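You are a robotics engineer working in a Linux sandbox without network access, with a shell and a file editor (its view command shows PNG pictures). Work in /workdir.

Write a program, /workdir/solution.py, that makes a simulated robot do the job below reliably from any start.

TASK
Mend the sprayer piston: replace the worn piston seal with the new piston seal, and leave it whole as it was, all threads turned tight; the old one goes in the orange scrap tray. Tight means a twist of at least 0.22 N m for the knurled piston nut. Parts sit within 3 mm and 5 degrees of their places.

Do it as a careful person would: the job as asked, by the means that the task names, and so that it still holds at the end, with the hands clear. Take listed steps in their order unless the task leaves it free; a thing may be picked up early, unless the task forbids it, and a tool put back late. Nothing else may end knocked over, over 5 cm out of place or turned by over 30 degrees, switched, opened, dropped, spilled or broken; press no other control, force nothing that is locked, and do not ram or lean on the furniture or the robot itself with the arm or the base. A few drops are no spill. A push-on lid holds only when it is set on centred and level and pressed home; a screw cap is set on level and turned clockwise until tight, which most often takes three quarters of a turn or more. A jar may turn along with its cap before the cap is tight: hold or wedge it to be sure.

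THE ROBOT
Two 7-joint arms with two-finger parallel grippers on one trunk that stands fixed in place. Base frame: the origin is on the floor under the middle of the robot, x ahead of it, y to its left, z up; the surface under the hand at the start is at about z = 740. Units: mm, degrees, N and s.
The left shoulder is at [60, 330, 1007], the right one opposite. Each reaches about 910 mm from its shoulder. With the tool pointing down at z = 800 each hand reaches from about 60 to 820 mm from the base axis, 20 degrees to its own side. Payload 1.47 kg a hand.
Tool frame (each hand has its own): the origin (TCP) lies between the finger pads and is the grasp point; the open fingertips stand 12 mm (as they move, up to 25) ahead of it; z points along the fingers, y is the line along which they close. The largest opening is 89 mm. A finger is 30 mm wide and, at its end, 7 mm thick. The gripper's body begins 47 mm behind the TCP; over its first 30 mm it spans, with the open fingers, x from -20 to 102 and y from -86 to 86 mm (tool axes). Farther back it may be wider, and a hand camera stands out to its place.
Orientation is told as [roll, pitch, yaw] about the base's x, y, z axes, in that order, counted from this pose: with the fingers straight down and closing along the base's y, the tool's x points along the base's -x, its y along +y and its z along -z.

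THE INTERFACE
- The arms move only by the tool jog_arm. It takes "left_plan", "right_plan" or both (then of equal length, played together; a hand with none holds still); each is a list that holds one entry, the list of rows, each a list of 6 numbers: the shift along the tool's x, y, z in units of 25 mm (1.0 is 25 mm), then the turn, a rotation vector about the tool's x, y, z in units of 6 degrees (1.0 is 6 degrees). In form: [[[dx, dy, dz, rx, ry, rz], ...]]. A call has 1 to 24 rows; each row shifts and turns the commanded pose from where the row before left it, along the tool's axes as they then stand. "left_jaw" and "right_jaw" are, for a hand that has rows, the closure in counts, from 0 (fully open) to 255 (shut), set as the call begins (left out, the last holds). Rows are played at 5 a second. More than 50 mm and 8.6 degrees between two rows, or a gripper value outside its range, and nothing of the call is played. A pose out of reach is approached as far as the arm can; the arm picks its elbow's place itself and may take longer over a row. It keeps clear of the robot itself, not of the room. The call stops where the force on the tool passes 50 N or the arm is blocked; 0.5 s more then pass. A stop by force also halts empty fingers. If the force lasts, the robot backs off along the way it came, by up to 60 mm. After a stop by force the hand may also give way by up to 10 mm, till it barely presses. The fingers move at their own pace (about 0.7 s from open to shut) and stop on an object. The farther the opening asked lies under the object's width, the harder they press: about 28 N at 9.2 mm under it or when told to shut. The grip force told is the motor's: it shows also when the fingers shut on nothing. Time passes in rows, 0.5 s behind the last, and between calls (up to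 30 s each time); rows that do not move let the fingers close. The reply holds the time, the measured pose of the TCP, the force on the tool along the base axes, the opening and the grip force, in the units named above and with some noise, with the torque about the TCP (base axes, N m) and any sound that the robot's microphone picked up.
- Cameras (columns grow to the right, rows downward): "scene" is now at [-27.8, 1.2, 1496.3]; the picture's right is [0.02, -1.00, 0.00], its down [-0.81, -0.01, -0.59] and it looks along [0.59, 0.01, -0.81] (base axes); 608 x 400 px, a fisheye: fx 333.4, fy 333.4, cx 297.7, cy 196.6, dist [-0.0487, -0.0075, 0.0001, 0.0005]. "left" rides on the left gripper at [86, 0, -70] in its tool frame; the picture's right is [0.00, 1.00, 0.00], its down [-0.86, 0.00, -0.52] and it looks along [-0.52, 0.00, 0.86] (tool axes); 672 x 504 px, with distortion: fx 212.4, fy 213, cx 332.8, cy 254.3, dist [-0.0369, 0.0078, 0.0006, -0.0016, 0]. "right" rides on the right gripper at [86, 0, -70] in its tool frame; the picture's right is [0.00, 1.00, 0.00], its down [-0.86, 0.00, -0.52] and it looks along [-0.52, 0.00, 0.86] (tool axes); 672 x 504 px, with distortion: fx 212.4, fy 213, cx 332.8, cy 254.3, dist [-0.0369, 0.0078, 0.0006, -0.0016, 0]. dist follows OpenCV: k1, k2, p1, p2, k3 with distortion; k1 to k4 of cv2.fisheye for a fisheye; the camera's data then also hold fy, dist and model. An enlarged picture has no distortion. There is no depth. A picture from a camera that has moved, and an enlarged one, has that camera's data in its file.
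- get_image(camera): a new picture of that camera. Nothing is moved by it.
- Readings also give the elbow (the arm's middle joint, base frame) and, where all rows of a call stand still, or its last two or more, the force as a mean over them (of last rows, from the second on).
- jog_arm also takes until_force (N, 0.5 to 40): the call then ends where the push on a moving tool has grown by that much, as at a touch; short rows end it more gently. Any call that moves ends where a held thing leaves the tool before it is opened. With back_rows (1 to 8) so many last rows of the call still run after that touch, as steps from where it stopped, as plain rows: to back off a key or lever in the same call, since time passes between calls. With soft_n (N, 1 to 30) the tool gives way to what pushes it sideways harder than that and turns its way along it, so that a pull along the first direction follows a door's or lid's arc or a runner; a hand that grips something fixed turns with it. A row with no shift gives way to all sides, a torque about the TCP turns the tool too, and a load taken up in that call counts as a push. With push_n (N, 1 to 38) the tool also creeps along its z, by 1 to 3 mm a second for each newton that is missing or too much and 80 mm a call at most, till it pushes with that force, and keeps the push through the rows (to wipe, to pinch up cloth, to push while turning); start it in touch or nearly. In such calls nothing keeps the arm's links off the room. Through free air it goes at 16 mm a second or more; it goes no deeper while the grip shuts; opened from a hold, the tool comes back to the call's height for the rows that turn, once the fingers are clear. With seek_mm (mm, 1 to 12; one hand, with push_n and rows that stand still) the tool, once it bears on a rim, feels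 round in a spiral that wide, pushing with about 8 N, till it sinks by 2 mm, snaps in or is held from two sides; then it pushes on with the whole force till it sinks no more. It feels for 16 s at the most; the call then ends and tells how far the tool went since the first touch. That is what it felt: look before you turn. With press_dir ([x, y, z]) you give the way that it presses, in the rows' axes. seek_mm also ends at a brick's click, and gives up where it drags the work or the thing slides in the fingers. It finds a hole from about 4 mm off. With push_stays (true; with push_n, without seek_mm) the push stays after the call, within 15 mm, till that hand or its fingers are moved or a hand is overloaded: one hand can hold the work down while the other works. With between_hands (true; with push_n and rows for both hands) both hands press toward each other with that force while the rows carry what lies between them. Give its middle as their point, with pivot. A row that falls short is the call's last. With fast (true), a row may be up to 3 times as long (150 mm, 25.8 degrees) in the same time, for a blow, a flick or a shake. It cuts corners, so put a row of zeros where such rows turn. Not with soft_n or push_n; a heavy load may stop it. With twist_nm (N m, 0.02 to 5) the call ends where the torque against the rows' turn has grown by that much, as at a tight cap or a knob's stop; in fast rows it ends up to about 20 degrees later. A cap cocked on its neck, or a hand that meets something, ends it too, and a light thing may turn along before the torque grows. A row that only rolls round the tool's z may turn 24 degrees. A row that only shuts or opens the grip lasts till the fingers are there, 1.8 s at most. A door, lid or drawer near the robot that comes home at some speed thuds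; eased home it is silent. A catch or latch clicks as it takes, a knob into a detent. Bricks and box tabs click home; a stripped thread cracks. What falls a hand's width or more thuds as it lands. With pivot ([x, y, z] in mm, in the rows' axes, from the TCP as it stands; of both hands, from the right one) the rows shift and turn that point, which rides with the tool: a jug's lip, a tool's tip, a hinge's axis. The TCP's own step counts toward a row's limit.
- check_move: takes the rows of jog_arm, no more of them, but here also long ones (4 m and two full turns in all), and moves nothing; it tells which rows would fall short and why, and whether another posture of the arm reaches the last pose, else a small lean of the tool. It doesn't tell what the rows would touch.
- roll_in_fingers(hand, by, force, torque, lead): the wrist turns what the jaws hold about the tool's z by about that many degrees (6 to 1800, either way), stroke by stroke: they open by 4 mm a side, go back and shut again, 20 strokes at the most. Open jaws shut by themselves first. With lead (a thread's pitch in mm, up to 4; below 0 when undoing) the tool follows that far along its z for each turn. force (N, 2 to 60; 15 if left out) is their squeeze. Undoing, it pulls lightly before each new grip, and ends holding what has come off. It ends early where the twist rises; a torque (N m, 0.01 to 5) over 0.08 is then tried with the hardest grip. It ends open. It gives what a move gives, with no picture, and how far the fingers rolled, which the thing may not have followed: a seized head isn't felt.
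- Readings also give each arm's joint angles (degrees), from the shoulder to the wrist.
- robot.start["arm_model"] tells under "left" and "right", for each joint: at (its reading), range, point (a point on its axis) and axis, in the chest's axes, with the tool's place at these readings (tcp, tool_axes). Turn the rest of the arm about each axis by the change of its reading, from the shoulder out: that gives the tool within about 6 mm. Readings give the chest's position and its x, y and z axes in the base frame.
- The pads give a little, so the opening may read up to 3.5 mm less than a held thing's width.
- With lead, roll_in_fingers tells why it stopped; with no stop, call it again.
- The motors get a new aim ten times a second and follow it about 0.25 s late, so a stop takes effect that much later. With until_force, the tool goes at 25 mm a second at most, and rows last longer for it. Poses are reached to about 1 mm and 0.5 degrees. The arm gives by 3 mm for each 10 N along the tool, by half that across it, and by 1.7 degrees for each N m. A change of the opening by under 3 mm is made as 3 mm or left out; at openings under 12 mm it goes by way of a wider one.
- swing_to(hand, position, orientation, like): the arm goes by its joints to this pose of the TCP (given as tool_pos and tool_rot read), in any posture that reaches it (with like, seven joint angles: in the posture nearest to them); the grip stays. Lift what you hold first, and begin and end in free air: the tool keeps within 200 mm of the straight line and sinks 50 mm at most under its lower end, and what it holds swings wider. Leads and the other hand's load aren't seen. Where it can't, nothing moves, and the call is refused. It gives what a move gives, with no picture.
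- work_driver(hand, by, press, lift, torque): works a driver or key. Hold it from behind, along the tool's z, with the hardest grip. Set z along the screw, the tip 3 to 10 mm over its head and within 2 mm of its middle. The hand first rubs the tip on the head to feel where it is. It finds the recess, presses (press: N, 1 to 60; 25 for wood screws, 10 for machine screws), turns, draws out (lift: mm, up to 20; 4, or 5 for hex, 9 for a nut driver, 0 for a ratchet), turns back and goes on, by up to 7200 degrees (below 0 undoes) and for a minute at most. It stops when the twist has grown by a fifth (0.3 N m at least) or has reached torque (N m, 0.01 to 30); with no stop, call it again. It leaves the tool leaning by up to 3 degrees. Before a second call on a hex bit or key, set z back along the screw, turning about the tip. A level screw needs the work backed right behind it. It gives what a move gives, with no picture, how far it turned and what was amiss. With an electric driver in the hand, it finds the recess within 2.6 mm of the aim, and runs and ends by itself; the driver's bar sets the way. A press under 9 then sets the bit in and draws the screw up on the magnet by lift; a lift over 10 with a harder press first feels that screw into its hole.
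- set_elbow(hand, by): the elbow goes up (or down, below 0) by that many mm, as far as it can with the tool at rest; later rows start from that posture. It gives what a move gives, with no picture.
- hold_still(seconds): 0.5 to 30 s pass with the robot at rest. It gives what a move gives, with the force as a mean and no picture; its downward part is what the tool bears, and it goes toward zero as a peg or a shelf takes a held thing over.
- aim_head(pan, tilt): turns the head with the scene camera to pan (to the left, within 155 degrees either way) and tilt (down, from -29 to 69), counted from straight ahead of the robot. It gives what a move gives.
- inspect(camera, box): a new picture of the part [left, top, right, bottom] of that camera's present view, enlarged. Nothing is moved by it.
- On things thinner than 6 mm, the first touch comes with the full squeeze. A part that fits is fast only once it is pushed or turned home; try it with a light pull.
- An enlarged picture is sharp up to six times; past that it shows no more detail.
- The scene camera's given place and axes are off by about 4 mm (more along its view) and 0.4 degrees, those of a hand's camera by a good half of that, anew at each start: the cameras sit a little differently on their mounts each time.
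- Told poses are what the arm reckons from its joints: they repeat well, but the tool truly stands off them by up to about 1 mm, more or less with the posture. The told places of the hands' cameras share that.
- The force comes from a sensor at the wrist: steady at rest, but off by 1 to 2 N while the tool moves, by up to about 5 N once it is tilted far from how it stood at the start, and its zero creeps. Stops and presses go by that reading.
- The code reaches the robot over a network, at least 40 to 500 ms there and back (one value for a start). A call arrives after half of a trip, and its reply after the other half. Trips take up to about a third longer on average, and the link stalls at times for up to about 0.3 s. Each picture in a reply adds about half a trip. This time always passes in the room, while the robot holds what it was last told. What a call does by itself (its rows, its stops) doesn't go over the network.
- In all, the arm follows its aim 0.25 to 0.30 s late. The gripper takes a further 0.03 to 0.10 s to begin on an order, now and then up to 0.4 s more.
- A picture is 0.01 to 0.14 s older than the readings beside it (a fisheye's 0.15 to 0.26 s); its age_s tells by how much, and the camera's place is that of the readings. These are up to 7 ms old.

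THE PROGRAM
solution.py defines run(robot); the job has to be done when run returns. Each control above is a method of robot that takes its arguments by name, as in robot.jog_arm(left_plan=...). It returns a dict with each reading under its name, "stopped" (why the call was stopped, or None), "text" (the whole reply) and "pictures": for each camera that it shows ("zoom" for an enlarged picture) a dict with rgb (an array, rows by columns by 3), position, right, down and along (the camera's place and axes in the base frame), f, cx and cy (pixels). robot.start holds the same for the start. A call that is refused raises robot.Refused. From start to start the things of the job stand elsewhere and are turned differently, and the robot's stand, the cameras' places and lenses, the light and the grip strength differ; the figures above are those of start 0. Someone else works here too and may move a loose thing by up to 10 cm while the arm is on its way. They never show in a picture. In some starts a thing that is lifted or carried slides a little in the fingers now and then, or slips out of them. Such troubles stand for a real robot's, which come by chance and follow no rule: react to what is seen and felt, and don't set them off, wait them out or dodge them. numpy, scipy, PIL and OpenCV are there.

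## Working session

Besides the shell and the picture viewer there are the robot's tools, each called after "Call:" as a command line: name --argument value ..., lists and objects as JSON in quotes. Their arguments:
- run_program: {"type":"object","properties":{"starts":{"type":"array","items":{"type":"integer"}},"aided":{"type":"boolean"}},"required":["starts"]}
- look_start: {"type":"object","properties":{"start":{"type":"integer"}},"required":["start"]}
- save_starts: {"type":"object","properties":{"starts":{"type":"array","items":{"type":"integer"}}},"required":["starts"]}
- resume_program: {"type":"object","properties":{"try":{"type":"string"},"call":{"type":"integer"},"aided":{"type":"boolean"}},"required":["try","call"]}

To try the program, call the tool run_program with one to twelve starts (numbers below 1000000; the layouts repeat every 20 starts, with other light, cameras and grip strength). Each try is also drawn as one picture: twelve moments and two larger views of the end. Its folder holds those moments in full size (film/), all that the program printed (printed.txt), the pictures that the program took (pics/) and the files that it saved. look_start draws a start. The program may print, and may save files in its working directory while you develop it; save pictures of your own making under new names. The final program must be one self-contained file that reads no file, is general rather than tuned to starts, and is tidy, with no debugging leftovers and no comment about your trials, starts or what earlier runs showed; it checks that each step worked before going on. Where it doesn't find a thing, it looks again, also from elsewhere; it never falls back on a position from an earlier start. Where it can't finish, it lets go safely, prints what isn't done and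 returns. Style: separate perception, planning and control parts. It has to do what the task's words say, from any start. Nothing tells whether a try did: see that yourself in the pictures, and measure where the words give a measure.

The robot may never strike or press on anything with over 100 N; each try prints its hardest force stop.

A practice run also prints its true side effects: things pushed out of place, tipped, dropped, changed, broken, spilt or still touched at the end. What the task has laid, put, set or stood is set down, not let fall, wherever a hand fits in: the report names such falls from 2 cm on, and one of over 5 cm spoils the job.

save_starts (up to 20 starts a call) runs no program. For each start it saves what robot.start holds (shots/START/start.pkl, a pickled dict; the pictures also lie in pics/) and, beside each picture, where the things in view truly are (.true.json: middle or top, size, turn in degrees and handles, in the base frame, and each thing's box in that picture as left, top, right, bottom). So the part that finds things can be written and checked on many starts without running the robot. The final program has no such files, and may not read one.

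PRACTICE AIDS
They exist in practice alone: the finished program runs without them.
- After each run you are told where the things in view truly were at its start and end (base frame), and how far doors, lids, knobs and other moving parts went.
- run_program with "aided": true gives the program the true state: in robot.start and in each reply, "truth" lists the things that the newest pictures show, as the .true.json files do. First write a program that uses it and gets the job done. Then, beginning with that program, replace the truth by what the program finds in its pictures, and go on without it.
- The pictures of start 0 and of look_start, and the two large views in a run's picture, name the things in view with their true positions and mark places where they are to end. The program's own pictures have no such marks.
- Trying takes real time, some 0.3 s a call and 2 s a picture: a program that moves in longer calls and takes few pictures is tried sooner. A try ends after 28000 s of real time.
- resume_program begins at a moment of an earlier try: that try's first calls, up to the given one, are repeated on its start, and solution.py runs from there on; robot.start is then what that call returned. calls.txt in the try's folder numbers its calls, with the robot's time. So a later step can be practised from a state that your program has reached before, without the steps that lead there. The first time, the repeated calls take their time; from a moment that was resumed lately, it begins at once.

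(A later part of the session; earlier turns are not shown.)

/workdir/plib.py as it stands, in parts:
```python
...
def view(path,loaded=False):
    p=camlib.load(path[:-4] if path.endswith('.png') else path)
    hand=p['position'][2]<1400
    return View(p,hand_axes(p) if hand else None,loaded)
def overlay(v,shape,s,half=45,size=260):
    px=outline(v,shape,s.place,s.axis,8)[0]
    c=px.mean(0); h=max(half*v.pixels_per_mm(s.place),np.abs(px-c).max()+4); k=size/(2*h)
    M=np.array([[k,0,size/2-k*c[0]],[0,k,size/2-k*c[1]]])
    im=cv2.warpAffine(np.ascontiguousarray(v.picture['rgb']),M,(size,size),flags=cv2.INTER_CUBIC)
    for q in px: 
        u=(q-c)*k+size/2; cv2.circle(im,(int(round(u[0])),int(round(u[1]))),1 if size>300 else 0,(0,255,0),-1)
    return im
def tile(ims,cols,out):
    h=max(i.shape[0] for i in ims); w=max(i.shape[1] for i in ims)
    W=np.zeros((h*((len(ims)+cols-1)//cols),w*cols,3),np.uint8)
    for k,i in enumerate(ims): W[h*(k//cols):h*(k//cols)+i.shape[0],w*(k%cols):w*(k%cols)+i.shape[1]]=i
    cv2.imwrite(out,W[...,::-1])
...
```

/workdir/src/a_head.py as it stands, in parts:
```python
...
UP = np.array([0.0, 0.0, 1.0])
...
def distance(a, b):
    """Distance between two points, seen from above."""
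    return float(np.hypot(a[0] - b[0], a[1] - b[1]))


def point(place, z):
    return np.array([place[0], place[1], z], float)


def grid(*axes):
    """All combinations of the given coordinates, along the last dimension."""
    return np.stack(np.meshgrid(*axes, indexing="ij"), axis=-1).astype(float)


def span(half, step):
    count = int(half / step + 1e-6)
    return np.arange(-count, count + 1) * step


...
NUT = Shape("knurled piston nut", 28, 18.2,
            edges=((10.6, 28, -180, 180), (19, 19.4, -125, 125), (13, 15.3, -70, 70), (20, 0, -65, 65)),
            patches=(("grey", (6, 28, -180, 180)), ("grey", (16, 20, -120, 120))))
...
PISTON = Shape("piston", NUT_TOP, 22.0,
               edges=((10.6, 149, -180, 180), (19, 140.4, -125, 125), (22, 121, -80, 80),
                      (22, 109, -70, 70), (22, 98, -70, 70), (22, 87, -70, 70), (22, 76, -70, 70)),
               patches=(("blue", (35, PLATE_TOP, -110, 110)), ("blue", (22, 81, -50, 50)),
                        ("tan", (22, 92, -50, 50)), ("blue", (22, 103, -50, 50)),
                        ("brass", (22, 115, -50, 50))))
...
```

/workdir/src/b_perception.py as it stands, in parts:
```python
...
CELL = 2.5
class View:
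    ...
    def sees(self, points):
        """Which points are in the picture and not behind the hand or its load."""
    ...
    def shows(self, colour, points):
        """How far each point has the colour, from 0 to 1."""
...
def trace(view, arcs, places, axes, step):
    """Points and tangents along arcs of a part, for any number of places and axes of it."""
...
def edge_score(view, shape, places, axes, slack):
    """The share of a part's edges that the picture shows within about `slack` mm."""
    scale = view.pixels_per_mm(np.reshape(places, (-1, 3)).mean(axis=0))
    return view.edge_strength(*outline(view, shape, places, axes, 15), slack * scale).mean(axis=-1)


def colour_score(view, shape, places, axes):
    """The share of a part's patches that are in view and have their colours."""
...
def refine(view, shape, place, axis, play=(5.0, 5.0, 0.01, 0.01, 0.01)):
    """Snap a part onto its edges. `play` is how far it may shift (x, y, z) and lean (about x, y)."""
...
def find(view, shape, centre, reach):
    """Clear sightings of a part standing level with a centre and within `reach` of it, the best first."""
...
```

View /workdir/v/a.png

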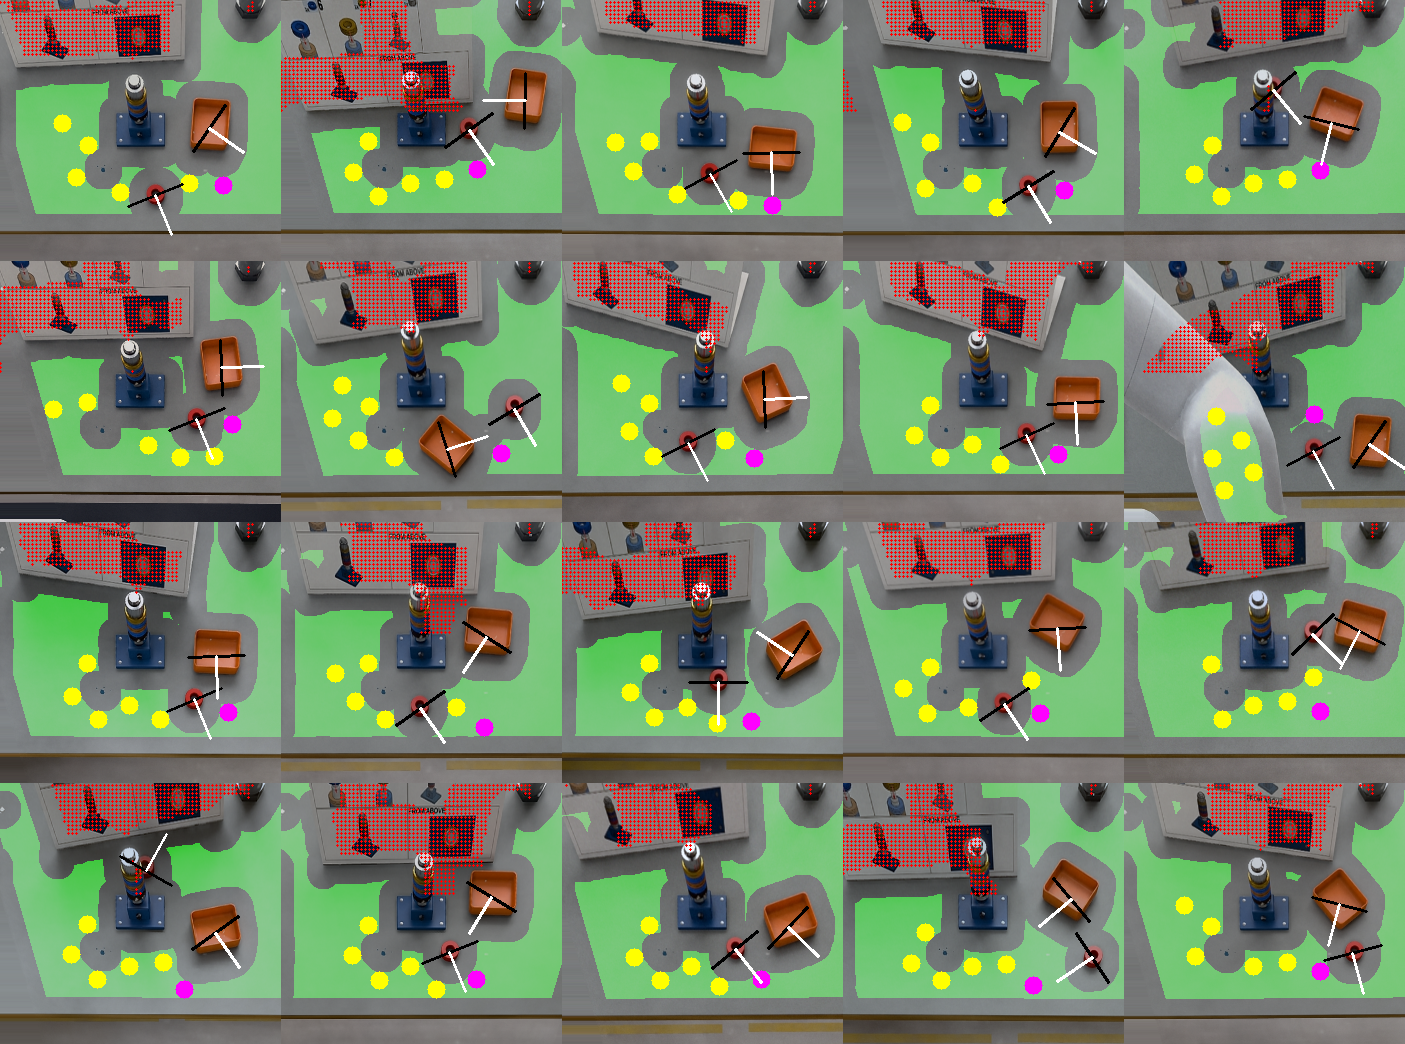

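```bash
cd /workdir && cat > t7.py <<'E'
from plib import *
ims=[]
for d,S in (('40',(490,70)),('44',(540,20)),('55',(590,120))):
  for f in sorted(glob.glob(f'runs/011_start{d}/pics/*left.png'))[1:3]:
    v=view(f); s=refine(v,PISTON,point(S,740),UP); print(s)
    print([ (c,round(float((v.shows(c,trace(v,[a],s.place,UP,30)[0])).mean()),2), round(float(v.sees(trace(v,[a],s.place,UP,30)[0]).mean()),2)) for c,a in PISTON.patches])
    ims.append(overlay(v,PISTON,s,70,330))
tile(ims,6,'v/a.png')
E
python3 t7.py
```

```text
Sighting(place=array([491.90263034,  69.42644451, 740.0004446 ]), axis=array([4.68851554e-05, 3.31144705e-05, 9.99999998e-01]), edges=0.7444169857466284, colour=0.8033853769302368)
[('blue', 1.0, 1.0), ('blue', 0.68, 1.0), ('tan', 0.36, 1.0), ('blue', 0.99, 1.0), ('brass', 1.0, 1.0)]
Sighting(place=array([487.86083445,  70.2222233 , 739.99915774]), axis=array([-5.32018195e-05, -1.83900099e-05,  9.99999998e-01]), edges=0.8009525921770115, colour=0.931770920753479)
[('blue', 1.0, 1.0), ('blue', 1.0, 1.0), ('tan', 0.67, 1.0), ('blue', 1.0, 1.0), ('brass', 0.99, 1.0)]
Sighting(place=array([539.42193459,  20.25765093, 739.99941492]), axis=array([-2.18741610e-06,  1.04869424e-06,  1.00000000e+00]), edges=0.7042172678886138, colour=0.6766275763511658)
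[('blue', 1.0, 1.0), ('blue', 0.43, 1.0), ('tan', 0.0, 1.0), ('blue', 0.95, 1.0), ('brass', 1.0, 1.0)]
Sighting(place=array([540.25396748,  19.92161714, 739.99932637]), axis=array([-2.01447534e-05, -3.24743692e-05,  9.99999999e-01]), edges=0.8477246003173184, colour=0.688671886920929)
[('blue', 1.0, 1.0), ('blue', 0.44, 1.0), ('tan', 0.09, 1.0), ('blue', 0.91, 1.0), ('brass', 1.0, 1.0)]
Sighting(place=array([591.50766594, 120.0612641 , 739.99981009]), axis=array([3.29363466e-05, 2.04035709e-05, 9.99999999e-01]), edges=0.6569811310504721, colour=0.8385416269302368)
[('blue', 1.0, 1.0), ('blue', 0.95, 1.0), ('tan', 0.24, 1.0), ('blue', 1.0, 1.0), ('brass', 1.0, 1.0)]
Sighting(place=array([588.85015596, 118.35585895, 739.9996227 ]), axis=array([-3.77711839e-05, -1.53678139e-05,  9.99999999e-01]), edges=0.7949651772602366, colour=0.7828775644302368)
[('blue', 1.0, 1.0), ('blue', 0.9, 1.0), ('tan', 0.02, 1.0), ('blue', 1.0, 1.0), ('brass', 1.0, 1.0)]
```

View /workdir/v/a.png

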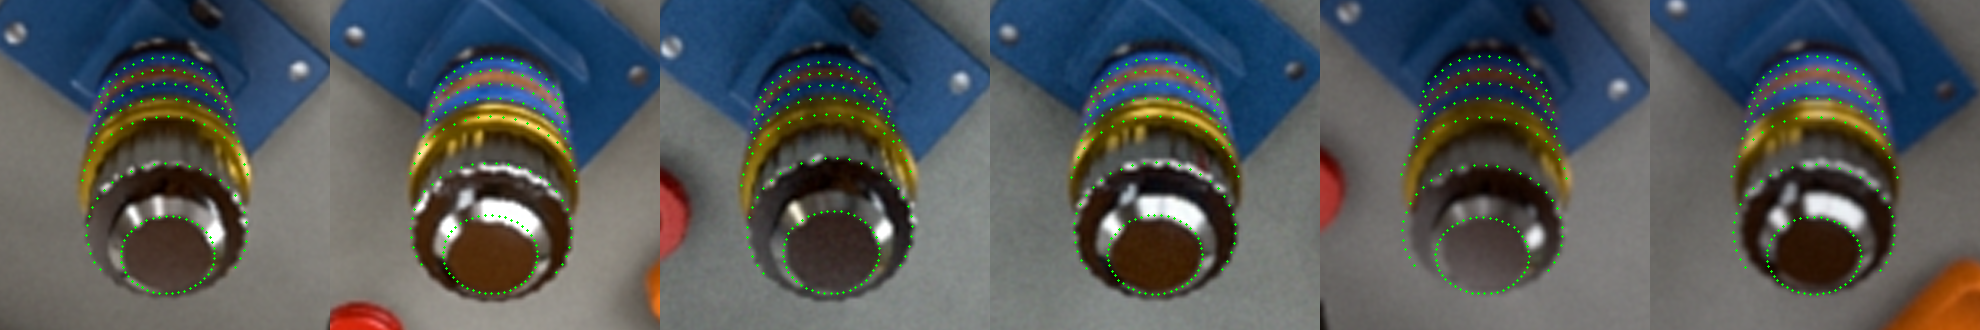

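```bash
cd /workdir && cat > t7.py <<'E'
from plib import *
for d,S in (('40',(490,70)),('44',(540,20))):
  for f in sorted(glob.glob(f'runs/011_start{d}/pics/*left.png'))[1:3]:
    v=view(f); c=point(S,740)+[3.4,-4.1,0]; print(find(v,PISTON,c,40))
    places = c + grid(span(10, CELL), span(10, CELL), [0])[:, :, 0]
    print(v.sees(places+149*UP).mean()); print(colour_score(v,PISTON,places,UP).round(2).max(), edge_score(v,PISTON,places,UP,1.2).round(2).max())
E
python3 t7.py; grep -v TRUE runs/011_start47/log.txt | cut -c1-200 | tail -52 | head -24
```

```text
[Sighting(place=array([492.2393164 ,  68.89248969, 740.00000824]), axis=array([3.38231357e-05, 2.49784389e-05, 9.99999999e-01]), edges=0.7220643500725406, colour=0.8044270277023315)]
0.7777777777777778
0.92 0.73
[]
0.8641975308641975
0.87 0.83
[Sighting(place=array([539.46093634,  20.30872813, 739.99927118]), axis=array([-1.26918590e-05, -6.74905714e-06,  1.00000000e+00]), edges=0.7049812204768885, colour=0.6659505367279053)]
1.0
0.8 0.73
[]
0.8271604938271605
0.86 0.86
   >> find ['knurled']
206 402.9 pick/travel/move l [502.4, 100.0, 929.5] [-0.2, 0.1, 42.4] F [-0.1, -0.1, 0.1] Tz 0.01 w 55.2 0.0 j 21 -110 
207 404.0 take/pick/move l [502.2, 100.4, 854.7] [-0.2, 0.1, 42.4] F [-0.2, -0.2, 0.2] Tz 0.01 w 55.2 0.0 j 21 -109 
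208 None get_image left take/pick/look
   >> find ['knurled']
209 406.4 search_views/travel/move l [502.2, 100.3, 929.9] [-0.2, 0.1, 42.4] F [-0.2, -0.2, -0.1] Tz 0.0 w 55.2 0.0 j 21 -110 
210 None get_image left search/search_views/look
   >> find ['knurled', '[502.4 101.4 740.1] e0.51 c1.00 tilt0.0', '[717.1   3.1 740.1] e0.60 c0.82 tilt0.0']
   >> find ['knurled']
211 409.6 pick/travel/move l [502.2, 101.6, 929.7] [-0.2, 0.1, 42.4] F [-0.1, -0.1, -0.1] Tz 0.01 w 55.2 0.1 j 20 -110 
212 410.6 take/pick/move l [501.5, 101.1, 855.0] [-0.2, 0.1, 42.4] F [-0.3, -0.3, 0.1] Tz 0.0 w 55.2 0.1 j 24 -110 
213 None get_image left take/pick/look
   >> find ['knurled']
214 412.9 search_views/travel/move l [501.6, 101.3, 929.8] [-0.2, 0.1, 42.4] F [-0.5, -0.1, -0.1] Tz 0.01 w 55.2 0.1 j 24 -110 
215 None get_image left search/search_views/look
   >> find ['knurled', '[502.8 100.1 740.1] e0.57 c0.94 tilt0.0', '[732.7  -4.3 740.1] e0.50 c0.91 tilt0.0', '[715.4   2.4 740.1] e0.59 c0.69 tilt0.0']
   >> find ['knurled']
216 416.0 pick/travel/move l [502.7, 100.1, 929.6] [-0.2, 0.1, 42.4] F [-0.3, -0.1, 0.1] Tz 0.01 w 55.2 0.0 j 24 -110 
217 417.2 take/pick/move l [502.3, 100.2, 854.4] [-0.2, 0.1, 42.4] F [-0.3, 0.0, 0.1] Tz 0.0 w 55.2 0.1 j 23 -109 
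218 None get_image left take/pick/look
   >> find ['knurled']
219 419.3 search_views/travel/move l [502.1, 100.2, 929.6] [-0.2, 0.1, 42.4] F [-0.3, -0.2, -0.1] Tz 0.01 w 55.2 0.1 j 23 -110 
220 None get_image left search/search_views/look
   >> find ['knurled', '[502.7 100.7 740.1] e0.59 c1.00 tilt0.0', '[715.2   2.6 740.1] e0.58 c0.71 tilt0.0']
```

```bash
cd /workdir && tail -22 runs/011_start49/log.txt | cut -c1-330
```

```text
   >> look_at_load ('blue pa', [-0.84, 0.0, 27.88], '[641.3  71.4 902.2] e0.84 c0.00 tilt0.0', [[0.2, 2.8, 5.5]])
210 447.0 slide_on/move l [640.4, 69.5, 916.1] [0.0, -0.2, 46.0] F [0.6, -0.5, -0.9] Tz 0.03 w 42.3 25.4 j 27 -111 
211 449.0 slide_on/feel l [640.6, 69.9, 893.8] [0.1, -0.2, 46.0] F [0.7, -0.6, -0.6] Tz 0.04 w 42.3 24.9 j 26 -111 until=6 
212 450.3 slide_on/settle l [639.4, 69.0, 893.0] [-0.3, 0.2, 46.0] F [0.6, -0.5, -0.5] Tz 0.03 w 42.3 25.1 j 26 -111 
213 451.7 slide_on/settle l [639.6, 68.9, 894.1] [0.0, -0.2, 46.0] F [0.6, -0.7, -0.3] Tz 0.03 w 42.3 24.7 j 26 -111 
214 453.1 slide_on/settle l [639.3, 68.9, 892.2] [0.0, -0.2, 46.0] F [0.5, -0.7, -0.4] Tz 0.03 w 42.3 25.5 j 26 -111 
215 455.5 slide_on/feel l [640.1, 69.0, 867.2] [0.1, -0.2, 46.0] F [-1.2, 0.3, 5.9] Tz 0.04 w 42.3 25.3 j 26 -111 until=8 
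216 457.5 slide_on/release l [639.9, 69.0, 867.2] [0.1, -0.2, 46.0] F [0.6, -0.6, -0.2] Tz 0.03 w 59.6 0.0 j 26 -111 
217 459.9 pick/travel/move l [603.2, 199.9, 929.6] [0.0, 0.0, 56.2] F [0.6, -0.6, -0.5] Tz 0.03 w 62.8 0.1 j 18 -112 
218 461.1 take/pick/move l [604.0, 200.4, 855.9] [0.1, 0.0, 56.2] F [0.5, -0.6, -0.2] Tz 0.02 w 62.8 0.0 j 18 -112 
219 None get_image left take/pick/look
      TRUE new p[640, 70, 809] t0 blue [640, 70, 821] t0 leath[640, 70, 832] t0 blue [640, 70, 843] t0 brass[603, 200, 746] t0 knurl[508, 98, 754] t0 worn [508, -186, 751] t0 orang[505, -188, 752] t0
   >> find ['brass g', '[602.7 198.  741.4] e0.88 c1.00 tilt0.0']
220 462.8 take/pick/move l [602.9, 197.8, 855.6] [0.1, 0.0, 56.1] F [0.7, -0.5, -0.3] Tz 0.02 w 62.8 0.0 j 18 -112 
221 467.2 take/pick/feel l [602.6, 198.3, 767.9] [0.1, 0.0, 56.1] F [0.7, -0.8, -0.4] Tz 0.03 w 62.8 0.1 j 19 -113 until=5.0 
222 468.9 take/pick/grip l [602.5, 198.3, 767.9] [0.1, 0.0, 56.1] F [0.3, -0.6, 0.0] Tz 0.03 w 42.3 25.2 j 19 -113 
223 471.1 travel/move l [618.8, 143.2, 929.4] [0.2, 0.2, 51.8] F [0.2, -0.6, -0.5] Tz 0.03 w 32.9 0.0 j 20 -110 stopped in row 7 (left hand): the held thing left the tool; the commanded pose is now the measured one heard: thud
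224 472.9 fit/find_dropped/release l [619.1, 143.0, 929.5] [0.1, 0.1, 51.9] F [0.5, -0.5, -0.5] Tz 0.02 w 61.6 0.2 j 20 -110 
225 474.1 search_views/travel/move l [619.0, 142.9, 929.5] [0.1, 0.1, 51.4] F [0.4, -0.6, -0.5] Tz 0.03 w 61.6 0.1 j 20 -111 
226 None get_image left search/search_views/look
      TRUE new p[640, 70, 809] t0 blue [640, 70, 821] t0 leath[640, 70, 832] t0 blue [640, 70, 843] t0 brass[603, 199, 746] t0 knurl[508, 98, 754] t0 worn [508, -186, 751] t0 orang[505, -188, 752] t0
   >> find ['brass g', '[602.7 197.7 741.4] e0.97 c1.00 tilt0.0']
```

```bash
cd /workdir && cat > t7.py <<'E'
from plib import *
ims=[]
import re
for d,S in (('47',(503,102)),('52',None),('49',(508,98)),('55',(457,146)),('58',(557,98)),('41',(409,146))):
  if S is None: S=(515,75)
  k=0
  for f in sorted(glob.glob(f'runs/011_start{d}/pics/*left.png'))[::-1]:
    v=view(f); c=point(S,740)
    if distance(v.eye,c)>140 or not v.sees(c+28*UP): continue
    P=c+grid(span(5 if d!='52' else 40,0.5),span(5 if d!='52' else 40,0.5),[0]).reshape(-1,3)
    s=refine(v,NUT,P[edge_score(v,NUT,P,UP,0.5).argmax()],UP); print(f,v.eye.round(),s.place.round(1),round(s.edges,2),round(s.colour,2))
    ims.append(overlay(v,NUT,s,32,230)); k+=1
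    if k>=(6 if d=='47' else 3): break
tile(ims,7,'v/a.png')
E
python3 t7.py; grep knurled runs/011_start52/log.txt | cut -c1-200
```

```text
runs/011_start47/pics/275_left.png [ 438.   43. 1001.] [505.4 101.2 740. ] 0.52 1.0
runs/011_start47/pics/273_left.png [438.  43. 926.] [503.8 102.6 740. ] 0.72 0.27
runs/011_start47/pics/270_left.png [ 440.   42. 1001.] [504.9 101.9 740. ] 0.54 1.0
runs/011_start47/pics/268_left.png [440.  43. 926.] [505.6 101.9 740. ] 0.75 0.13
runs/011_start47/pics/265_left.png [ 439.   43. 1001.] [506.1 101.2 740. ] 0.52 1.0
runs/011_start47/pics/263_left.png [438.  42. 926.] [504.3 102.6 740. ] 0.76 0.26
runs/011_start52/pics/322_left.png [ 577.  -36. 1016.] [544.7 113.5 740. ] 0.12 1.0
runs/011_start52/pics/260_left.png [435.   2. 925.] [504.2  55.5 740. ] 0.69 0.76
runs/011_start52/pics/244_left.png [558.  85. 925.] [501.8  53.3 740. ] 0.52 0.58
runs/011_start49/pics/266_left.png [ 565.   76. 1000.] [503.6  97.2 740. ] 0.92 1.0
runs/011_start49/pics/258_left.png [555. 129. 926.] [503.5  96.6 740. ] 0.53 0.77
runs/011_start49/pics/242_left.png [414. 110. 928.] [505.8  96.9 740. ] 0.58 0.94
runs/011_start55/pics/123_left.png [ 443.  218. 1001.] [459.1 144.9 740. ] 0.62 0.48
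runs/011_start55/pics/106_left.png [ 377.  156. 1001.] [460.1 146.  740. ] 0.4 1.0
runs/011_start55/pics/089_left.png [ 511.  175. 1000.] [458.  145.4 740. ] 0.67 1.0
runs/011_start58/pics/126_left.png [ 522.  176. 1002.] [559.6  93.4 740. ] 0.71 0.25
runs/011_start58/pics/109_left.png [ 470.  106. 1004.] [560.7  94.4 740. ] 0.53 1.0
runs/011_start58/pics/091_left.png [ 598.  141. 1001.] [557.9  94.8 740. ] 0.63 1.0
runs/011_start41/pics/110_left.png [ 340.  183. 1001.] [410.3 144.7 740. ] 0.55 1.0
runs/011_start41/pics/092_left.png [ 459.  175. 1002.] [408.9 144.8 740. ] 0.84 1.0
runs/011_start41/pics/058_left.png [ 344.   90. 1001.] [411.  141.2 740. ] 0.02 1.0
   >> find ['knurled', '[502.3  54.7 739.5] e0.65 c0.72 tilt0.0']
   >> look_at_load ('knurled', [-2.43, 0.03, 26.32], '[641.2  21.4 903.2] e0.69 c0.00 tilt0.8', [[-3.7, -0.4, 3.3]])
```

View /workdir/v/a.png

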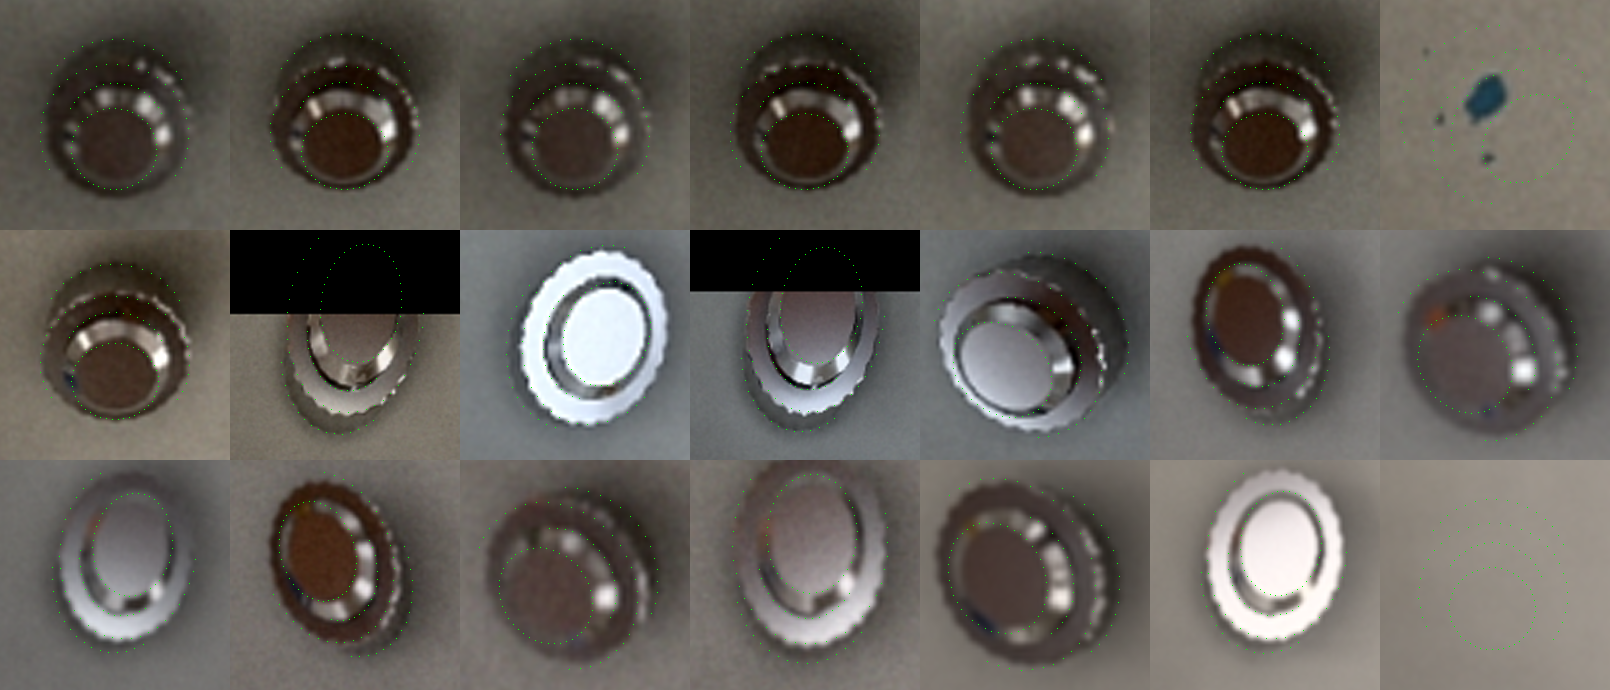

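```bash
cd /workdir && grep -v TRUE runs/011_start52/log.txt | cut -c1-190 | sed -n '1,62p'
```

```text
1 2.5 survey/unwind l [310.4, 329.2, 1100.1] [0.0, 0.1, 70.1] F [0.0, -0.1, -0.2] Tz 0.01 w 88.7 0.0 j 14 -102 position=[310.0, 330.0, 1100.0] orientation=[0, 0, 70.0] 
2 4.8 survey/unwind r [310.1, -329.6, 1099.8] [0.1, -0.1, -70.0] F [-0.6, 0.9, 0.2] Tz 0.0 w 88.7 0.0 j 13 -102 position=[310.0, -330.0, 1100.0] orientation=[0, 0, -70.0] 
3 6.3 aim_head None survey/head_views
4 None inspect scene survey/head_views
   >> find ['piston', '[643.   19.6 740. ] e0.90 c1.00 tilt0.0']
5 11.8 measure_piston/travel/move l [642.2, 20.6, 946.0] [-0.1, -0.3, 41.9] F [0.2, 0.0, 0.2] Tz 0.0 w 60.0 0.1 j 26 -109 
6 None get_image left survey/measure_piston/look
   >> find ['piston', '[640.7  18.8 740. ] e0.75 c0.92 tilt0.0']
7 18.0 measure_piston/travel/move l [639.1, 19.6, 945.4] [0.0, 0.1, -138.0] F [0.0, -0.1, -0.2] Tz 0.0 w 60.0 0.1 j 44 62 
8 None get_image left survey/measure_piston/look
   >> find ['piston', '[639.5  21.5 740. ] e0.78 c0.92 tilt0.0']
9 25.1 measure_piston/feel_nut_top/move l [639.3, 20.9, 928.6] [0.0, -0.1, 41.9] F [0.1, 0.1, 0.3] Tz 0.0 w 0.0 21.9 j 25 -108 
10 28.2 measure_piston/feel_nut_top/feel l [638.4, 21.1, 912.5] [0.1, -0.1, 41.9] F [0.2, 0.0, 0.7] Tz 0.0 w 0.0 22.2 j 27 -109 until=3 stopped in row 11 (left hand): the force on the tool c
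11 29.6 measure_piston/feel_nut_top/move l [640.4, 19.9, 929.3] [0.1, -0.1, 41.9] F [0.3, -0.1, 0.6] Tz 0.0 w 0.0 22.3 j 27 -109 
   >> feel_nut_top 888.5
   >> measure_piston (True, array([640.08533275,  20.15868106, 739.5       ]))
   >> find_tray Tray(centre=array([ 634.08533275, -204.84131894]), yaw=120, score=0.9642401933670044)
   >> find ['new pis', '[565.  -19.8 739.5] e0.96 c1.00 tilt0.0']
   >> find ['new pis']
12 32.1 unscrew/travel/move l [640.2, 19.8, 929.5] [0.1, -0.1, 16.8] F [0.2, 0.0, 0.8] Tz 0.0 w 60.0 0.1 j 24 -133 
13 35.2 take_off/unscrew/feel l [640.3, 19.8, 886.3] [0.1, 0.0, 16.9] F [0.0, 0.1, 0.2] Tz 0.0 w 60.0 0.0 j 23 -132 until=5.0 
14 36.6 take_off/unscrew/settle l [640.2, 19.8, 888.0] [0.1, -0.1, 16.9] F [-0.1, 0.1, 0.3] Tz 0.0 w 60.0 0.0 j 23 -132 
15 38.0 take_off/unscrew/settle l [639.9, 20.6, 887.8] [-0.4, 0.1, 16.9] F [0.1, 0.1, 0.2] Tz 0.0 w 60.0 0.0 j 23 -132 
16 39.5 take_off/unscrew/settle l [640.0, 20.6, 887.8] [0.1, -0.1, 16.9] F [0.1, 0.0, 0.3] Tz 0.0 w 60.0 0.0 j 23 -132 
17 43.8 take_off/unscrew/screw l [640.4, 20.6, 889.4] [0.0, -0.1, -73.1] F [0.3, 1.2, 1.9] Tz -0.04 w 35.9 27.8 j 50 122 
18 47.6 take_off/unscrew/wind_back l [640.2, 19.6, 888.7] [0.4, 0.1, 16.8] F [0.2, 0.0, -0.1] Tz 0.0 w 51.7 0.1 j 22 -131 
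19 51.9 take_off/unscrew/screw l [640.2, 20.4, 890.3] [0.1, -0.1, -73.0] F [1.2, 0.5, 0.0] Tz 0.03 w 35.9 28.1 j 51 122 
20 55.8 take_off/unscrew/wind_back l [640.1, 20.5, 890.1] [0.3, -0.1, 16.4] F [0.0, 0.1, 0.2] Tz 0.0 w 51.1 0.1 j 22 -132 
21 60.0 take_off/unscrew/screw l [640.3, 20.4, 891.7] [0.1, 0.0, -73.2] F [-0.3, 0.7, 2.3] Tz 0.01 w 35.5 28.4 j 50 122 
22 63.9 take_off/unscrew/wind_back l [640.4, 20.4, 890.8] [0.1, -0.1, 16.6] F [-0.1, -0.4, -0.1] Tz 0.0 w 51.1 0.1 j 21 -131 
23 67.9 take_off/unscrew/screw l [640.4, 20.4, 893.0] [0.0, 0.0, -72.9] F [0.0, 0.7, 2.7] Tz 0.01 w 35.5 27.6 j 51 121 
24 71.9 take_off/unscrew/wind_back l [640.1, 20.2, 891.8] [-0.1, -0.2, 16.7] F [0.1, 0.1, 0.3] Tz -0.01 w 51.1 0.0 j 21 -131 
25 75.9 take_off/unscrew/screw l [640.2, 20.7, 893.6] [0.0, 0.1, -72.8] F [-0.7, 2.8, 0.1] Tz 0.01 w 35.5 27.7 j 51 121 
26 80.0 take_off/unscrew/wind_back l [640.4, 20.3, 893.5] [0.3, -0.2, 16.7] F [0.1, -0.2, 0.0] Tz -0.01 w 51.1 0.0 j 22 -132 
27 84.1 take_off/unscrew/screw l [640.2, 20.2, 895.1] [0.0, 0.2, -73.3] F [0.6, 0.2, 0.3] Tz -0.03 w 35.5 28.0 j 50 122 
28 88.0 take_off/unscrew/wind_back l [639.7, 19.7, 894.9] [0.0, -0.1, 16.7] F [0.2, -0.2, 0.2] Tz -0.01 w 51.1 0.2 j 22 -132 
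29 92.0 take_off/unscrew/screw l [640.3, 20.5, 896.4] [0.1, -0.1, -73.3] F [0.7, 0.7, 0.3] Tz 0.03 w 35.5 27.8 j 51 121 
30 95.9 take_off/unscrew/wind_back l [640.2, 20.1, 895.8] [0.3, -0.1, 16.4] F [0.2, 0.2, 0.2] Tz 0.0 w 51.1 0.0 j 22 -132 
31 99.9 take_off/unscrew/screw l [640.5, 20.4, 897.3] [-0.1, 0.0, -73.3] F [0.5, 0.9, 0.1] Tz 0.01 w 35.5 27.5 j 50 121 
32 101.6 take_off/unscrew/comes_along l [640.5, 20.4, 897.4] [-0.1, 0.0, -73.4] F [0.9, 0.2, -4.8] Tz 0.03 w 35.5 28.0 j 50 121 
33 102.6 take_off/unscrew/comes_along l [640.5, 20.4, 897.4] [-0.1, 0.0, -73.4] F [-0.7, 0.7, -0.1] Tz 0.03 w 35.5 27.8 j 50 121 
   >> comes_along False
34 106.5 take_off/unscrew/wind_back l [640.3, 20.3, 897.0] [0.3, -0.3, 16.8] F [0.3, 0.1, 0.0] Tz 0.0 w 51.1 0.0 j 22 -132 
35 110.5 take_off/unscrew/screw l [640.4, 19.9, 897.7] [0.0, 0.2, -73.1] F [-0.1, 0.2, 0.3] Tz -0.01 w 35.5 27.7 j 50 122 
36 112.2 take_off/unscrew/comes_along l [640.1, 20.0, 900.7] [0.0, 0.2, -73.3] F [0.1, -0.5, -1.9] Tz -0.01 w 35.5 27.7 j 50 122 
   >> comes_along True
37 113.4 take/take_off/feel l [640.6, 20.1, 909.4] [0.0, 0.2, -73.3] F [0.4, 0.0, -1.9] Tz -0.01 w 35.5 27.9 j 50 122 until=25 
38 114.6 take/take_off/move l [640.6, 19.6, 929.2] [0.0, 0.1, -73.3] F [0.2, -0.1, -1.7] Tz -0.01 w 35.5 27.4 j 49 122 
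39 120.3 park/travel/move l [537.0, 46.4, 928.8] [0.0, -0.1, 100.5] F [0.3, -0.1, -1.9] Tz 0.0 w 35.5 28.1 j 41 -52 
40 122.8 park/travel/move l [502.3, 55.6, 928.8] [-0.1, -0.1, 38.2] F [0.2, -0.2, -1.7] Tz -0.01 w 35.5 28.0 j 35 -110 
41 None get_image left set_aside/park/look
   >> is_bare True
42 124.7 park/lay_down/move l [502.8, 55.2, 824.2] [-0.2, -0.1, 38.4] F [0.0, 0.1, -1.5] Tz -0.01 w 35.5 28.5 j 36 -111 
43 127.5 park/lay_down/feel l [502.5, 55.9, 777.4] [-0.1, -0.1, 38.4] F [0.2, -0.2, -1.5] Tz -0.01 w 35.5 27.9 j 36 -112 until=5.0 
44 130.0 park/lay_down/feel l [502.7, 55.7, 766.3] [-0.1, -0.1, 38.4] F [-0.4, -0.3, 0.6] Tz 0.0 w 35.5 28.2 j 36 -112 until=4 stopped in row 8 (left hand): the force on the tool changed by 
45 131.7 park/lay_down/release l [502.7, 55.7, 766.3] [-0.1, -0.1, 38.4] F [-0.1, -0.5, 0.4] Tz -0.01 w 48.5 0.0 j 36 -112 
46 134.5 take_off/travel/move l [641.0, 19.3, 929.6] [0.3, -0.1, 41.7] F [0.5, -0.4, 0.4] Tz -0.01 w 60.4 0.0 j 30 -111 
47 137.5 take/take_off/feel l [640.2, 19.2, 874.6] [0.2, -0.2, 41.7] F [0.0, -0.3, 0.2] Tz 0.0 w 60.4 0.0 j 31 -112 until=5.0 
48 139.0 take/take_off/settle l [640.0, 20.2, 875.7] [-0.2, 0.1, 41.7] F [0.1, 0.0, 0.0] Tz -0.01 w 60.4 0.1 j 31 -112 
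49 140.8 take/take_off/grip l [640.0, 20.3, 875.7] [-0.1, 0.1, 41.6] F [0.0, 0.5, 0.1] Tz -0.01 w 42.8 27.7 j 31 -112 
50 143.3 take/take_off/feel l [640.0, 20.4, 909.9] [0.5, 0.2, 41.6] F [0.3, -0.2, -1.5] Tz -0.01 w 42.8 28.0 j 31 -112 until=25 
51 144.7 take/take_off/move l [640.0, 20.1, 930.1] [0.3, 0.1, 41.6] F [0.1, 0.0, -1.3] Tz 0.0 w 42.8 28.1 j 31 -112 
```

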